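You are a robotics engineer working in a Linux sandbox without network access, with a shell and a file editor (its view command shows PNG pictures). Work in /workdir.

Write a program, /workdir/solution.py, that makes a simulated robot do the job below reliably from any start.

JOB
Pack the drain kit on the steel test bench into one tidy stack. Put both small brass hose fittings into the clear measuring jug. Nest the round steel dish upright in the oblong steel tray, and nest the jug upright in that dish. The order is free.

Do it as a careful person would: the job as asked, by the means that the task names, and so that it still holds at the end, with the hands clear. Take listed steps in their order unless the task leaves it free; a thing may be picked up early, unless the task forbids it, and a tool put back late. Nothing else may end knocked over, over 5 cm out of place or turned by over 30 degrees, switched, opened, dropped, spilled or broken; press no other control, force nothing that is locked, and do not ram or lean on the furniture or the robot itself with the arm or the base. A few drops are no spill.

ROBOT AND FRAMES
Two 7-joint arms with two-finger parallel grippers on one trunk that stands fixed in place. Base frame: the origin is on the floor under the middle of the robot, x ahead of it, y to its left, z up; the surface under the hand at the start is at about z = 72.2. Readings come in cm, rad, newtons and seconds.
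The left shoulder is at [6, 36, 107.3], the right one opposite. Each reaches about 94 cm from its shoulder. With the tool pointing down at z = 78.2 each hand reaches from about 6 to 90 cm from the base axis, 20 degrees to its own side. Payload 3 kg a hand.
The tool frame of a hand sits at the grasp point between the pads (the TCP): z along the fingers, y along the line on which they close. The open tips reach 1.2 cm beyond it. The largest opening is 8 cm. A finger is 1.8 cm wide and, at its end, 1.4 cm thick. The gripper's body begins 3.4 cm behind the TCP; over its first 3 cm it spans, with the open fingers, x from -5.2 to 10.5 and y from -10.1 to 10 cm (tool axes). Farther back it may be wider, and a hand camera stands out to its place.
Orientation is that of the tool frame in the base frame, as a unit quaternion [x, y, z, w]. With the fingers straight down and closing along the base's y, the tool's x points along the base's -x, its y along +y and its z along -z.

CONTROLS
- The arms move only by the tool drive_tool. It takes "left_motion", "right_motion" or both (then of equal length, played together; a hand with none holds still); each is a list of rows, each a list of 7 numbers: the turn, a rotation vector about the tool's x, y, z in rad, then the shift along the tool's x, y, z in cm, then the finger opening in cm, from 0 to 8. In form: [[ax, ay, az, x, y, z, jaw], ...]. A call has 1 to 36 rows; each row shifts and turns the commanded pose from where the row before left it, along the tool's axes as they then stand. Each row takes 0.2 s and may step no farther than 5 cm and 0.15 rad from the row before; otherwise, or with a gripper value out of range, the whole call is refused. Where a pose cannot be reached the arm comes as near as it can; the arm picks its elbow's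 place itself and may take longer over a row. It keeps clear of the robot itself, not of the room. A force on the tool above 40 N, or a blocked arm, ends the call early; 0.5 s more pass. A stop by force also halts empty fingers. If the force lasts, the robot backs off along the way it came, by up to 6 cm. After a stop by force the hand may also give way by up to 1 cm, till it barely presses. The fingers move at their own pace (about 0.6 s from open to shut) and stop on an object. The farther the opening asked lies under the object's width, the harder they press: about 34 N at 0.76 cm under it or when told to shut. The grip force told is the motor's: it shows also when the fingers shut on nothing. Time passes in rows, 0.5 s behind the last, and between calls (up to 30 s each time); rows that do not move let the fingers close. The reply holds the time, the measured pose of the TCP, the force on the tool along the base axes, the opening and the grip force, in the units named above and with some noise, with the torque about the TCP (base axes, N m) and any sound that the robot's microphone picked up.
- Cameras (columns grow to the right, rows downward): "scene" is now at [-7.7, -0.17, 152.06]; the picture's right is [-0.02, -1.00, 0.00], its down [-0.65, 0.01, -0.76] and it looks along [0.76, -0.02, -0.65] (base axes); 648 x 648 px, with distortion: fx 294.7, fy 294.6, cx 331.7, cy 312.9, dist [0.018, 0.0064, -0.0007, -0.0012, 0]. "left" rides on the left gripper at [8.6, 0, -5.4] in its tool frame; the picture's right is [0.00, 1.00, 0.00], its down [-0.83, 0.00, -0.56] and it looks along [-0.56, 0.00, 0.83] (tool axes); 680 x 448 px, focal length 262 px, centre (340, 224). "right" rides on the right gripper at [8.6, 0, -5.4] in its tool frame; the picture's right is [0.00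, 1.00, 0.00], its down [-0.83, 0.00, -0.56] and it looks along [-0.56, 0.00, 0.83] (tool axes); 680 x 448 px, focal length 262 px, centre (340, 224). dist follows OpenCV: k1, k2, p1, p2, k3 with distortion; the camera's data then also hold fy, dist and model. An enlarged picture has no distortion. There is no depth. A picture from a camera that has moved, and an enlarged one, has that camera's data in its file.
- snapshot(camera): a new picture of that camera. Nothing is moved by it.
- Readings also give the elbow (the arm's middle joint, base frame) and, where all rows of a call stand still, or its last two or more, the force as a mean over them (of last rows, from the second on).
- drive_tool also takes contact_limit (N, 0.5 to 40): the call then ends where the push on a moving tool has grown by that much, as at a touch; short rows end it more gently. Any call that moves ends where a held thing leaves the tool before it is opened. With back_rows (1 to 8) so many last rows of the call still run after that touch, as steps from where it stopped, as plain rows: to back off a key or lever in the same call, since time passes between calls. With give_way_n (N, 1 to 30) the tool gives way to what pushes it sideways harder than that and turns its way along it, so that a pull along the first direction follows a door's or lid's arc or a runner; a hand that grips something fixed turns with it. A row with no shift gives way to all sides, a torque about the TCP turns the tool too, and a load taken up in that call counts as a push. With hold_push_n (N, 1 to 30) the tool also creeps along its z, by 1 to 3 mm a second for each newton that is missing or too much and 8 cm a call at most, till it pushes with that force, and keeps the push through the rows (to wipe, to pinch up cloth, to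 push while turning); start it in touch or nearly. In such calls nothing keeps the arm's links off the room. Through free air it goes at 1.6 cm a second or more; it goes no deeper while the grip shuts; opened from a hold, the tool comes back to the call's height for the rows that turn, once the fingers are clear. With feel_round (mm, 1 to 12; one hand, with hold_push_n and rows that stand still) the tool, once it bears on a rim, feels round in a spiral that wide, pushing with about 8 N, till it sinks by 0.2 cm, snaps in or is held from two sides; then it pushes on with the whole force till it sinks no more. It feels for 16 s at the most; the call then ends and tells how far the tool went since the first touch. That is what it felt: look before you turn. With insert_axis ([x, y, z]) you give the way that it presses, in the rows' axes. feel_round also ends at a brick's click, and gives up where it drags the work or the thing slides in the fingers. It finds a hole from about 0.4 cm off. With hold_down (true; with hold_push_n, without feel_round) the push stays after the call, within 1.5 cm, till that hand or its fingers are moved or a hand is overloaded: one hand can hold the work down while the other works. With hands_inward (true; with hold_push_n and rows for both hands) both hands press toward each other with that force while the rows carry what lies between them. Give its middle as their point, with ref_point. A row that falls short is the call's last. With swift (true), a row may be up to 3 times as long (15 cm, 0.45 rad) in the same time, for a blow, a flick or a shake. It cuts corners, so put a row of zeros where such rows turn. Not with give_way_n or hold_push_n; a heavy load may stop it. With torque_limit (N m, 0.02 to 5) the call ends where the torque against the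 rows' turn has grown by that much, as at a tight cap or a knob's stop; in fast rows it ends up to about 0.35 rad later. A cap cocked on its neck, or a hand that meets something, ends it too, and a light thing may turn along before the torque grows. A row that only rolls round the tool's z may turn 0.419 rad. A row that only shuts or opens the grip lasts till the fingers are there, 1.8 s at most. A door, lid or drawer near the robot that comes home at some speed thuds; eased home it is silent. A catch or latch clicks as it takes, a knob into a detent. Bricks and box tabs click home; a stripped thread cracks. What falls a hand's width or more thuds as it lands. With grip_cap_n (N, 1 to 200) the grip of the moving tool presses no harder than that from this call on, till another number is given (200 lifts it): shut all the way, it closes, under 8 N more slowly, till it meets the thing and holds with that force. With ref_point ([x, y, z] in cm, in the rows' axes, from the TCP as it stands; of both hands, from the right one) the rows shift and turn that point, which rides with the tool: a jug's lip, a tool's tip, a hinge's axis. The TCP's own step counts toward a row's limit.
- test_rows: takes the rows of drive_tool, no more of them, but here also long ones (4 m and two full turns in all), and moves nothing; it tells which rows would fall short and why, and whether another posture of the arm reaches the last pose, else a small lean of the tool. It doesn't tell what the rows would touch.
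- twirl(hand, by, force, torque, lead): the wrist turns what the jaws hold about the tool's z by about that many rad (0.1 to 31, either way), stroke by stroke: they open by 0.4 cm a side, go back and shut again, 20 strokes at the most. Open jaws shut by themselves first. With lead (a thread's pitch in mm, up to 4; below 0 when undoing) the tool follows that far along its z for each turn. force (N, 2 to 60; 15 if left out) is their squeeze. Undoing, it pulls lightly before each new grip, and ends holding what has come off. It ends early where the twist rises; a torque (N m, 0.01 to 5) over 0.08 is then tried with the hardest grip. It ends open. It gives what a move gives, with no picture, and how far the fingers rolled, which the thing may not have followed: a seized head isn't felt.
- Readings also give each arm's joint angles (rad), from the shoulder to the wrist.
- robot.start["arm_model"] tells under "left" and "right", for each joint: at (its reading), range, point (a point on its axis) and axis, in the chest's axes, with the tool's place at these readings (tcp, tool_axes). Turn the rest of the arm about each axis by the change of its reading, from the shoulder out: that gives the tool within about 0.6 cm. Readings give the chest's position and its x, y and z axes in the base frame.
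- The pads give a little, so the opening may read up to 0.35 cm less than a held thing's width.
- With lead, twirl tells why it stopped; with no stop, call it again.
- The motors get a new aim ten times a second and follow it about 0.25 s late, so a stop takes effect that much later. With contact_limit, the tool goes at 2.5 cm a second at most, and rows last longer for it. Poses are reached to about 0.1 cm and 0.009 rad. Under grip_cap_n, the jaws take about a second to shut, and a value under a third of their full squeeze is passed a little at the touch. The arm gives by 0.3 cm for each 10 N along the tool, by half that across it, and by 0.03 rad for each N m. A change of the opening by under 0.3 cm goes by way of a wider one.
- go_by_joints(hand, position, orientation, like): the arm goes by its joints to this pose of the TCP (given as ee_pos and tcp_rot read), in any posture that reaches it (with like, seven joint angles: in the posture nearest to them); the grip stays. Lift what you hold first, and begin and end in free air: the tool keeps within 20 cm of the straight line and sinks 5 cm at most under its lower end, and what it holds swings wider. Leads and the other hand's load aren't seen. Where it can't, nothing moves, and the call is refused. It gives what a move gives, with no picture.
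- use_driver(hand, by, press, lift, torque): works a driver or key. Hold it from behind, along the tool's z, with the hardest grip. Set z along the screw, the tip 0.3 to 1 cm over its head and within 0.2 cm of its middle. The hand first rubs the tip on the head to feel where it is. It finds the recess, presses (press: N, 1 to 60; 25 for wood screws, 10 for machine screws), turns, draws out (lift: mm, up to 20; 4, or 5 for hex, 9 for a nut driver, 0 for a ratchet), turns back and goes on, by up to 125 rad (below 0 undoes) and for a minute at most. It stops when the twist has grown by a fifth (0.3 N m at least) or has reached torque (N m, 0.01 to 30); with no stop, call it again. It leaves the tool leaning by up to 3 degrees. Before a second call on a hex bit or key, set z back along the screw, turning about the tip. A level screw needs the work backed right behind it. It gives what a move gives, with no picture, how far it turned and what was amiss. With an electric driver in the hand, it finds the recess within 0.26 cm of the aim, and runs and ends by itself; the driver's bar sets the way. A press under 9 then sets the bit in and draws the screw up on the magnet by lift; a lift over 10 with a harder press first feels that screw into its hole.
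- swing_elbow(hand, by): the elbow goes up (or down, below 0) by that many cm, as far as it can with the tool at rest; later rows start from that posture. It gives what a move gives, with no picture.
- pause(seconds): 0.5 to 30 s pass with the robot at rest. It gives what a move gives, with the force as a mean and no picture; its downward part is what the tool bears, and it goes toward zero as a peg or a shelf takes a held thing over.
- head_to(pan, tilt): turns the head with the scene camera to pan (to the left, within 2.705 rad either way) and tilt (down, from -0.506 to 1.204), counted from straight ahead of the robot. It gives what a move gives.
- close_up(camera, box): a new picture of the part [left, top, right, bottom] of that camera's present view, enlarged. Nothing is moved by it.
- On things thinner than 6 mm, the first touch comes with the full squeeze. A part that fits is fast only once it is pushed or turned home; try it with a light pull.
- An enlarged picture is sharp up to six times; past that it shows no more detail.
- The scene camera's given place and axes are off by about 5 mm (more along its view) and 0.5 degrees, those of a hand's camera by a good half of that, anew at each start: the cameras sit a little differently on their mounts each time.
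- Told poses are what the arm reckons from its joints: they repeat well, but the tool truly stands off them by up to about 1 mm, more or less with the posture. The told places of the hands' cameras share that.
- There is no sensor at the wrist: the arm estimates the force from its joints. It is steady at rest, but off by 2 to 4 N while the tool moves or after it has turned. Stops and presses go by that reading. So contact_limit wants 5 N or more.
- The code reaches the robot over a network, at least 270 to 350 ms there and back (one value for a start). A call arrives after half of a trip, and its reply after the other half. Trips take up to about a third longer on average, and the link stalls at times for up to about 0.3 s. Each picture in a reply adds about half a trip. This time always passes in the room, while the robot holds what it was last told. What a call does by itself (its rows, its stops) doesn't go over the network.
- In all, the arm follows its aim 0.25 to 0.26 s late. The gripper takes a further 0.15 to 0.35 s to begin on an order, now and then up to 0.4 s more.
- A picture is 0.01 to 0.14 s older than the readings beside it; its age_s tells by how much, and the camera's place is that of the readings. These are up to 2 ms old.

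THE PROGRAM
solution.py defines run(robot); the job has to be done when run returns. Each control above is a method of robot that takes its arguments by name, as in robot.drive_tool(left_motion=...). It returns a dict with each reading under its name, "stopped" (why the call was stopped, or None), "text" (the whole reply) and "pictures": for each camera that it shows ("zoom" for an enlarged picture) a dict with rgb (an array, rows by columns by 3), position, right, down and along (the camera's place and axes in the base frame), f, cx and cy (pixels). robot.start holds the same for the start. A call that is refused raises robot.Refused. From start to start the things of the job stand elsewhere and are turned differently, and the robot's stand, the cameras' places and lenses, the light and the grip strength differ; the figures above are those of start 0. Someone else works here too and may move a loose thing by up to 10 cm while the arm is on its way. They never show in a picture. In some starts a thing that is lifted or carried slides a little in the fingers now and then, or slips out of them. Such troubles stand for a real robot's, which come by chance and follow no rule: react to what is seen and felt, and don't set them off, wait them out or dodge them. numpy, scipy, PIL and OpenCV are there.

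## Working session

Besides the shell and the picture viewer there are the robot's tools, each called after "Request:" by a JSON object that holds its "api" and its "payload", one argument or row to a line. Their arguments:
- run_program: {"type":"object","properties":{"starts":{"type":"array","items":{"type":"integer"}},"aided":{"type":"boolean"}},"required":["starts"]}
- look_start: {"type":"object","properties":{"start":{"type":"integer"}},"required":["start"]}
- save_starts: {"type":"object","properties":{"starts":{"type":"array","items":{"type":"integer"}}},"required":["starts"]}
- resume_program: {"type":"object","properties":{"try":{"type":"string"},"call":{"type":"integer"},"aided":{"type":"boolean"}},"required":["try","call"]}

Start 0 reads:
t: 0.0
left_ee_pos: [48.37, 23.69, 108.9]
left_tcp_rot: [0.0, 1.0, 0.0, 0.0]
left_contact_force: [0.0, 0.0, 0.0]
left_torque: [0.0, 0.0, 0.0]
left_finger_gap: 8.01
left_grip_force: 0.1
left_joint angles: [0.14, -0.337, 0.134, 2.381, 0.049, 1.098, 0.243]
left_elbow: [3.12, 35.32, 139.8]
right_ee_pos: [59.09, -17.28, 114.03]
right_tcp_rot: [0.0, 1.0, 0.0, 0.0]
right_contact_force: [0.0, 0.0, 0.0]
right_torque: [0.0, 0.0, 0.0]
right_finger_gap: 8.01
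right_grip_force: 0.0
right_joint angles: [0.262, 0.007, 0.077, 1.881, -0.002, 1.255, 0.339]
right_elbow: [13.99, -33.16, 138.79]
chest position: [0.01, 0.0, 107.31]
chest axes: [[1.0, -0.0002, 0.0], [0.0002, 1.0, 0.0], [0.0, 0.0, 1.0]]
head pan, tilt: [-0.021, 0.714]
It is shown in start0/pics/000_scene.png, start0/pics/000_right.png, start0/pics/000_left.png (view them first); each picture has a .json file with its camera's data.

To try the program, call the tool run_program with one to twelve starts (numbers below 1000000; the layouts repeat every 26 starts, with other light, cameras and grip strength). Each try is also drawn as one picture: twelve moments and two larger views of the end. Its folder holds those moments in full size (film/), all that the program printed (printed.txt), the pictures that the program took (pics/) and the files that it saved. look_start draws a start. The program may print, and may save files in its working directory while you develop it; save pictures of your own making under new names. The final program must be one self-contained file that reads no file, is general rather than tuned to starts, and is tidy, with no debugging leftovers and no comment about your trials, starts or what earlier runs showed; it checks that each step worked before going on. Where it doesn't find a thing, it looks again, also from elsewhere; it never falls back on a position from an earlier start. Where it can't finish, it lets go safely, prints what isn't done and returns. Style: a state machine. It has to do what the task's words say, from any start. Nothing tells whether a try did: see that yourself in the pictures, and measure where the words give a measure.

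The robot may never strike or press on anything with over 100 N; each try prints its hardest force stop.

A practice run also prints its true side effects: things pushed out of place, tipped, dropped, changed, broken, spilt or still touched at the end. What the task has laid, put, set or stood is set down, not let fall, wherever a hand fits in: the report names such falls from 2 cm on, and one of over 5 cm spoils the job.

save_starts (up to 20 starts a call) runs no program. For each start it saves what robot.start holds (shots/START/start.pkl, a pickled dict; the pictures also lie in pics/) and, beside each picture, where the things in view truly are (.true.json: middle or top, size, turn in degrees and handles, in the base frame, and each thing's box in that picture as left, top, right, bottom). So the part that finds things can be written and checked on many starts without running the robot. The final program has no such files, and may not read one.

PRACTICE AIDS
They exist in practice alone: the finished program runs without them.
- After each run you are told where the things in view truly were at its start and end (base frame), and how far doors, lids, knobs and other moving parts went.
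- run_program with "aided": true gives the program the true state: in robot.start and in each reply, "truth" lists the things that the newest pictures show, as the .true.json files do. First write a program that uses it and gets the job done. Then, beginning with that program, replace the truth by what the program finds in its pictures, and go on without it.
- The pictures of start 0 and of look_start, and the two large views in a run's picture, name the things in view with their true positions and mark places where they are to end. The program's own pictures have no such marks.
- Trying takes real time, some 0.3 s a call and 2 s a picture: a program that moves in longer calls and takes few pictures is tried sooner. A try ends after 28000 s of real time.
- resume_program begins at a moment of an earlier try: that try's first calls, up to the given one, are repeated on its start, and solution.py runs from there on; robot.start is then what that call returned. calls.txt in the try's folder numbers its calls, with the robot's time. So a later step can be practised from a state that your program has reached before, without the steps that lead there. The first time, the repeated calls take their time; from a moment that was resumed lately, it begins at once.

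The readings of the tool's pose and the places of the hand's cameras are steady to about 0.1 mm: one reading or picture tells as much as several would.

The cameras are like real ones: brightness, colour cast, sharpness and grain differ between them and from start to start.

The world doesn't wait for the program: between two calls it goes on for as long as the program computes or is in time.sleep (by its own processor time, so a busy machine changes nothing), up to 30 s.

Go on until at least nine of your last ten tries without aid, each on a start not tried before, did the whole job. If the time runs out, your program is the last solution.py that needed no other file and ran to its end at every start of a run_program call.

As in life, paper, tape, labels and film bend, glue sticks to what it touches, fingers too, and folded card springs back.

```bash
cd /workdir; ls -laR . | head -50; cat start0/pics/*.json; nproc; free -g; python3 -c "import numpy, scipy, cv2, PIL; print(numpy.__version__, scipy.__version__, cv2.__version__, PIL.__version__)"; pip list 2>/dev/null
```

```text
.:
total 16
drwxr-xr-x  4 agent agent 4096 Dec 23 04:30 .
drwxr-xr-x 22 root  root  4096 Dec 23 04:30 ..
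drwxr-xr-x  2 agent agent 4096 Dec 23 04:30 pics
drwxr-xr-x  3 agent agent 4096 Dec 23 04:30 start0

./pics:
total 8
drwxr-xr-x 2 agent agent 4096 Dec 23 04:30 .
drwxr-xr-x 4 agent agent 4096 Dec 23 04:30 ..

./start0:
total 12
drwxr-xr-x 3 agent agent 4096 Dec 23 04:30 .
drwxr-xr-x 4 agent agent 4096 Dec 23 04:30 ..
drwxr-xr-x 2 agent agent 4096 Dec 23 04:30 pics

./start0/pics:
total 1316
drwxr-xr-x 2 agent agent   4096 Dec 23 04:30 .
drwxr-xr-x 3 agent agent   4096 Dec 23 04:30 ..
-rw-r--r-- 1 agent agent    191 Jan  1  1970 000_left.json
-rw-r--r-- 1 agent agent 421190 Jan  1  1970 000_left.png
-rw-r--r-- 1 agent agent    191 Jan  1  1970 000_right.json
-rw-r--r-- 1 agent agent 428321 Jan  1  1970 000_right.png
-rw-r--r-- 1 agent agent    274 Jan  1  1970 000_scene.json
-rw-r--r-- 1 agent agent 474168 Jan  1  1970 000_scene.png
{"position": [39.81, 23.76, 114.33], "right": [0.0003, 1.0, 0.0], "down": [0.8281, -0.0003, 0.5605], "along": [0.5605, -0.0003, -0.8281], "f": 261.6, "cx": 340.0, "cy": 224.0, "age_s": 0.035}{"position": [50.38, -17.18, 119.47], "right": [-0.0, 1.0, -0.0007], "down": [0.828, 0.0005, 0.5608], "along": [0.5608, -0.0006, -0.828], "f": 261.6, "cx": 340.0, "cy": 224.0, "age_s": 0.025}{"position": [-7.7, -0.17, 152.06], "right": [-0.0207, -0.9998, 0.0], "down": [-0.6547, 0.0136, -0.7558], "along": [0.7556, -0.0157, -0.6548], "f": 294.7, "cx": 331.7, "cy": 312.9, "fy": 294.6, "dist": [0.018, 0.0064, -0.0007, -0.0012, 0], "model": "radial", "age_s": 0.031}2
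               total        used        free      shared  buff/cache   available
Mem:               3           0           3           0           0           3
Swap:              0           0           0
2.3.5 1.16.1 4.12.0 12.3.0
```

View /workdir/start0/pics/000_scene.png

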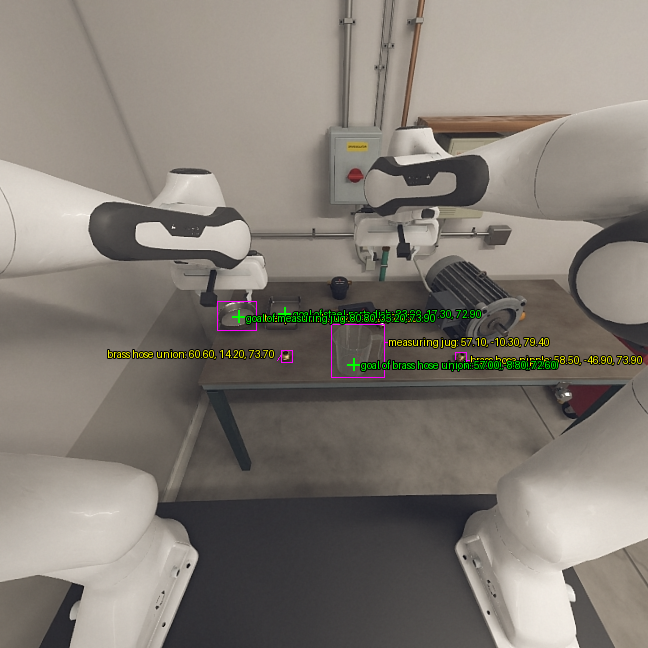

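View /workdir/start0/pics/000_right.png

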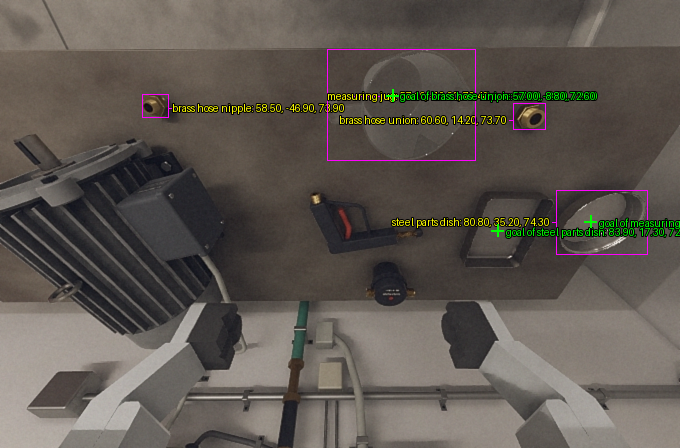

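View /workdir/start0/pics/000_left.png

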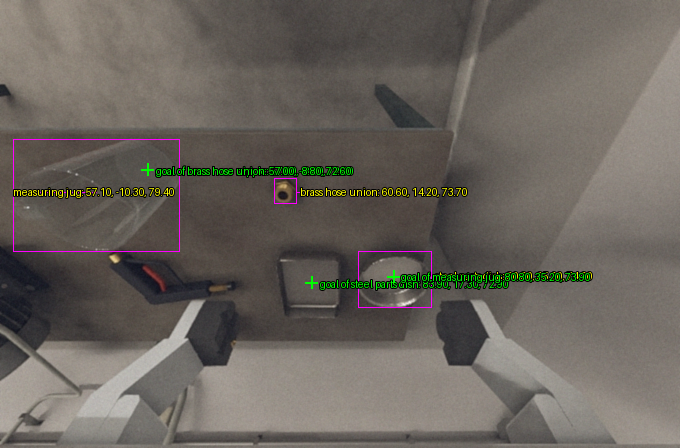

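Request:
{"api": "save_starts", "payload": {
  "starts": [0,1,2,3,4,5,6,7,8,9,10,11,12,13,14,15,16,17,18,19]
}}

```text
shots/0: start.pkl, pics/000_scene.true.json, pics/000_right.true.json, pics/000_left.true.json
shots/1: start.pkl, pics/000_scene.true.json, pics/000_right.true.json, pics/000_left.true.json
shots/2: start.pkl, pics/000_scene.true.json, pics/000_right.true.json, pics/000_left.true.json
shots/3: start.pkl, pics/000_scene.true.json, pics/000_right.true.json, pics/000_left.true.json
shots/4: start.pkl, pics/000_scene.true.json, pics/000_right.true.json, pics/000_left.true.json
shots/5: start.pkl, pics/000_scene.true.json, pics/000_right.true.json, pics/000_left.true.json
shots/6: start.pkl, pics/000_scene.true.json, pics/000_right.true.json, pics/000_left.true.json
shots/7: start.pkl, pics/000_scene.true.json, pics/000_right.true.json, pics/000_left.true.json
shots/8: start.pkl, pics/000_scene.true.json, pics/000_right.true.json, pics/000_left.true.json
shots/9: start.pkl, pics/000_scene.true.json, pics/000_right.true.json, pics/000_left.true.json
shots/10: start.pkl, pics/000_scene.true.json, pics/000_right.true.json, pics/000_left.true.json
shots/11: start.pkl, pics/000_scene.true.json, pics/000_right.true.json, pics/000_left.true.json
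shots/12: start.pkl, pics/000_scene.true.json, pics/000_right.true.json, pics/000_left.true.json
shots/13: start.pkl, pics/000_scene.true.json, pics/000_right.true.json, pics/000_left.true.json
shots/14: start.pkl, pics/000_scene.true.json, pics/000_right.true.json, pics/000_left.true.json
shots/15: start.pkl, pics/000_scene.true.json, pics/000_right.true.json, pics/000_left.true.json
shots/16: start.pkl, pics/000_scene.true.json, pics/000_right.true.json, pics/000_left.true.json
shots/17: start.pkl, pics/000_scene.true.json, pics/000_right.true.json, pics/000_left.true.json
shots/18: start.pkl, pics/000_scene.true.json, pics/000_right.true.json, pics/000_left.true.json
shots/19: start.pkl, pics/000_scene.true.json, pics/000_right.true.json, pics/000_left.true.json
```

Request:
{"api": "save_starts", "payload": {
  "starts": [20,21,22,23,24,25]
}}

```text
shots/20: start.pkl, pics/000_scene.true.json, pics/000_right.true.json, pics/000_left.true.json
shots/21: start.pkl, pics/000_scene.true.json, pics/000_right.true.json, pics/000_left.true.json
shots/22: start.pkl, pics/000_scene.true.json, pics/000_right.true.json, pics/000_left.true.json
shots/23: start.pkl, pics/000_scene.true.json, pics/000_right.true.json, pics/000_left.true.json
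shots/24: start.pkl, pics/000_scene.true.json, pics/000_right.true.json, pics/000_left.true.json
shots/25: start.pkl, pics/000_scene.true.json, pics/000_right.true.json, pics/000_left.true.json
```

```bash
cd /workdir; ls shots/0 shots/0/pics; cat shots/0/pics/*.true.json; python3 -c "
import pickle
s=pickle.load(open('shots/0/start.pkl','rb'))
for k,v in s.items():
    if k=='pictures':
        for c,p in v.items(): print(c,{a:(b if a!='rgb' else b.shape) for a,b in p.items()})
    else: print(k,':',v)
"
```

```text
shots/0:
pics
start.pkl

shots/0/pics:
000_left.json
000_left.png
000_left.true.json
000_right.json
000_right.png
000_right.true.json
000_scene.json
000_scene.png
000_scene.true.json
{"time_s": 0.0, "things": [{"name": "brass hose nipple", "centre": [58.5, -46.9, 73.9], "size": [3.5, 3.0, 3.5], "yaw": -159.0, "tilt": 0, "foot_top_z": [72.2, 75.7]}, {"name": "jug", "top": [57.0, -8.8, 72.6], "size": [7.2, 7.2], "yaw": -86.0}, {"name": "brass hose union", "centre": [60.6, 14.2, 73.7], "size": [3.9, 3.4, 3.0], "yaw": 102.0, "tilt": 0, "foot_top_z": [72.2, 75.2], "box": [274, 178, 296, 203]}, {"name": "steel parts dish", "centre": [80.8, 35.2, 74.3], "size": [15.0, 14.6, 4.2], "yaw": 6.0, "tilt": 0, "foot_top_z": [72.2, 76.4], "box": [358, 251, 431, 307]}, {"name": "drip tray", "top": [83.9, 17.3, 72.6], "size": [12.4, 17.4], "yaw": 89.0}, {"name": "measuring jug", "centre": [57.1, -10.3, 79.4], "size": [17.3, 12.0, 14.5], "yaw": -86.0, "tilt": 0, "foot_top_z": [72.2, 86.7], "handles": [[57.7, -18.3, 80.2]], "box": [13, 139, 179, 251]}, {"name": "parts dish", "top": [80.8, 35.2, 73.6], "size": [9.4, 9.4], "yaw": 6.0}]}{"time_s": 0.0, "things": [{"name": "brass hose nipple", "centre": [58.5, -46.9, 73.9], "size": [3.5, 3.0, 3.5], "yaw": -159.0, "tilt": 0, "foot_top_z":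 [72.2, 75.7], "box": [142, 94, 168, 117]}, {"name": "jug", "top": [57.0, -8.8, 72.6], "size": [7.2, 7.2], "yaw": -86.0}, {"name": "brass hose union", "centre": [60.6, 14.2, 73.7], "size": [3.9, 3.4, 3.0], "yaw": 102.0, "tilt": 0, "foot_top_z": [72.2, 75.2], "box": [513, 103, 545, 129]}, {"name": "steel parts dish", "centre": [80.8, 35.2, 74.3], "size": [15.0, 14.6, 4.2], "yaw": 6.0, "tilt": 0, "foot_top_z": [72.2, 76.4], "box": [556, 190, 647, 254]}, {"name": "drip tray", "top": [83.9, 17.3, 72.6], "size": [12.4, 17.4], "yaw": 89.0}, {"name": "measuring jug", "centre": [57.1, -10.3, 79.4], "size": [17.3, 12.0, 14.5], "yaw": -86.0, "tilt": 0, "foot_top_z": [72.2, 86.7], "handles": [[57.7, -18.3, 80.2]], "box": [327, 49, 475, 160]}, {"name": "parts dish", "top": [80.8, 35.2, 73.6], "size": [9.4, 9.4], "yaw": 6.0}]}{"time_s": 0.0, "things": [{"name": "brass hose nipple", "centre": [58.5, -46.9, 73.9], "size": [3.5, 3.0, 3.5], "yaw": -159.0, "tilt": 0, "foot_top_z": [72.2, 75.7], "box": [455, 352, 466, 363]}, {"name": "jug", "top": [57.0, -8.8, 72.6], "size": [7.2, 7.2], "yaw": -86.0}, {"name": "brass hose union", "centre": [60.6, 14.2, 73.7], "size": [3.9, 3.4, 3.0], "yaw": 102.0, "tilt": 0, "foot_top_z": [72.2, 75.2], "box": [281, 350, 292, 362]}, {"name": "steel parts dish", "centre": [80.8, 35.2, 74.3], "size": [15.0, 14.6, 4.2], "yaw": 6.0, "tilt": 0, "foot_top_z": [72.2, 76.4], "box": [217, 301, 256, 330]}, {"name": "drip tray", "top": [83.9, 17.3, 72.6], "size": [12.4, 17.4], "yaw": 89.0}, {"name": "measuring jug", "centre": [57.1, -10.3, 79.4], "size": [17.3, 12.0, 14.5], "yaw": -86.0, "tilt": 0, "foot_top_z": [72.2, 86.7], "handles": [[57.7, -18.3, 80.2]], "box": [331, 324, 384, 377]}, {"name": "parts dish", "top": [80.8, 35.2, 73.6], "size": [9.4, 9.4], "yaw": 6.0}]}stopped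 : None
text : t: 0.0
left_ee_pos: [48.37, 23.69, 108.9]
left_tcp_rot: [0.0, 1.0, 0.0, 0.0]
left_contact_force: [0.0, 0.0, 0.0]
left_torque: [0.0, 0.0, 0.0]
left_finger_gap: 8.01
left_grip_force: 0.1
left_joint angles: [0.14, -0.337, 0.134, 2.381, 0.049, 1.098, 0.243]
left_elbow: [3.12, 35.32, 139.8]
right_ee_pos: [59.09, -17.28, 114.03]
right_tcp_rot: [0.0, 1.0, 0.0, 0.0]
right_contact_force: [0.0, 0.0, 0.0]
right_torque: [0.0, 0.0, 0.0]
right_finger_gap: 8.01
right_grip_force: 0.0
right_joint angles: [0.262, 0.007, 0.077, 1.881, -0.002, 1.255, 0.339]
right_elbow: [13.99, -33.16, 138.79]
chest position: [0.01, 0.0, 107.31]
chest axes: [[1.0, -0.0002, 0.0], [0.0002, 1.0, 0.0], [0.0, 0.0, 1.0]]
head pan, tilt: [-0.021, 0.714]
t : 0.0
left_ee_pos : [48.37, 23.69, 108.9]
left_tcp_rot : [0.0, 1.0, 0.0, 0.0]
left_contact_force : [0.0, 0.0, 0.0]
left_torque : [0.0, 0.0, 0.0]
left_finger_gap : 8.01
left_grip_force : 0.1
left_joint angles : [0.14, -0.337, 0.134, 2.381, 0.049, 1.098, 0.243]
left_elbow : [3.12, 35.32, 139.8]
right_ee_pos : [59.09, -17.28, 114.03]
right_tcp_rot : [0.0, 1.0, 0.0, 0.0]
right_contact_force : [0.0, 0.0, 0.0]
right_torque : [0.0, 0.0, 0.0]
right_finger_gap : 8.01
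right_grip_force : 0.0
right_joint angles : [0.262, 0.007, 0.077, 1.881, -0.002, 1.255, 0.339]
right_elbow : [13.99, -33.16, 138.79]
chest position : [0.01, 0.0, 107.31]
chest axes : [[1.0, -0.0002, 0.0], [0.0002, 1.0, 0.0], [0.0, 0.0, 1.0]]
head pan, tilt : [-0.021, 0.714]
scene {'position': array([ -7.7 ,  -0.17, 152.06]), 'right': array([-0.0207, -0.9998,  0.    ]), 'down': array([-0.6547,  0.0136, -0.7558]), 'along': array([ 0.7556, -0.0157, -0.6548]), 'f': 294.7, 'cx': 331.7, 'cy': 312.9, 'fy': 294.6, 'dist': array([ 0.018 ,  0.0064, -0.0007, -0.0012,  0.    ]), 'model': 'radial', 'age_s': 0.031, 'rgb': (648, 648, 3)}
right {'position': array([ 50.38, -17.18, 119.47]), 'right': array([-0.e+00,  1.e+00, -7.e-04]), 'down': array([8.280e-01, 5.000e-04, 5.608e-01]), 'along': array([ 5.608e-01, -6.000e-04, -8.280e-01]), 'f': 261.6, 'cx': 340.0, 'cy': 224.0, 'age_s': 0.025, 'rgb': (448, 680, 3)}
left {'position': array([ 39.81,  23.76, 114.33]), 'right': array([3.e-04, 1.e+00, 0.e+00]), 'down': array([ 8.281e-01, -3.000e-04,  5.605e-01]), 'along': array([ 5.605e-01, -3.000e-04, -8.281e-01]), 'f': 261.6, 'cx': 340.0, 'cy': 224.0, 'age_s': 0.035, 'rgb': (448, 680, 3)}
arm_model : {'left': {'at': [0.13875, -0.33772, 0.13352, 2.38045, 0.04957, 1.09729, 0.24243], 'range': [[-2.86234, 2.86234], [-1.72788, 1.72788], [-2.86234, 2.86234], [0.10472, 3.03687], [-2.86234, 2.86234], [-0.57596, 3.12414], [-3.64774, 2.07694]], 'point': [[6.0, 36.0, 0.0], [6.0, 36.0, 0.0], [-4.37, 37.45, 29.82], [3.12, 35.29, 32.52], [39.84, 25.8, 22.32], [39.84, 25.8, 22.32], [48.37, 23.69, 11.61]], 'axis': [[0.0, 0.0, -1.0], [0.1383, 0.9904, 0.0], [0.3281, -0.0458, -0.9435], [0.2616, 0.9642, 0.0441], [-0.8636, 0.2134, 0.4567], [0.2399, 0.9708, 0.0], [0.0007, -0.0002, 1.0]], 'slides': [False, False, False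, False, False, False, False], 'tcp': [48.37, 23.69, 1.61], 'tool_axes': [[-1.0, -0.0002, 0.0007], [-0.0002, 1.0, 0.0002], [-0.0007, 0.0002, -1.0]]}, 'right': {'at': [0.26215, 0.00646, 0.07732, 1.88059, -0.00087, 1.25524, 0.33894], 'range': [[-2.86234, 2.86234], [-1.72788, 1.72788], [-2.86234, 2.86234], [0.10472, 3.03687], [-2.86234, 2.86234], [-0.57596, 3.12414], [-3.64774, 2.07694]], 'point': [[6.0, -36.0, 0.0], [6.0, -36.0, 0.0], [6.2, -35.95, 31.6], [13.98, -33.2, 31.55], [50.81, -20.19, 27.44], [50.81, -20.19, 27.44], [59.1, -17.26, 16.74]], 'axis': [[0.0, 0.0, 1.0], [-0.2592, 0.9658, 0.0], [0.0062, 0.0017, 1.0], [-0.3331, 0.9429, 0.0005], [0.8961, 0.3167, -0.3111], [-0.3333, 0.9428, -0.0004], [-0.0005, -0.0006, -1.0]], 'slides': [False, False, False, False, False, False, False], 'tcp': [59.09, -17.27, 6.74], 'tool_axes': [[-1.0, -0.0009, 0.0005], [-0.0009, 1.0, -0.0006], [-0.0005, -0.0006, -1.0]]}}
```

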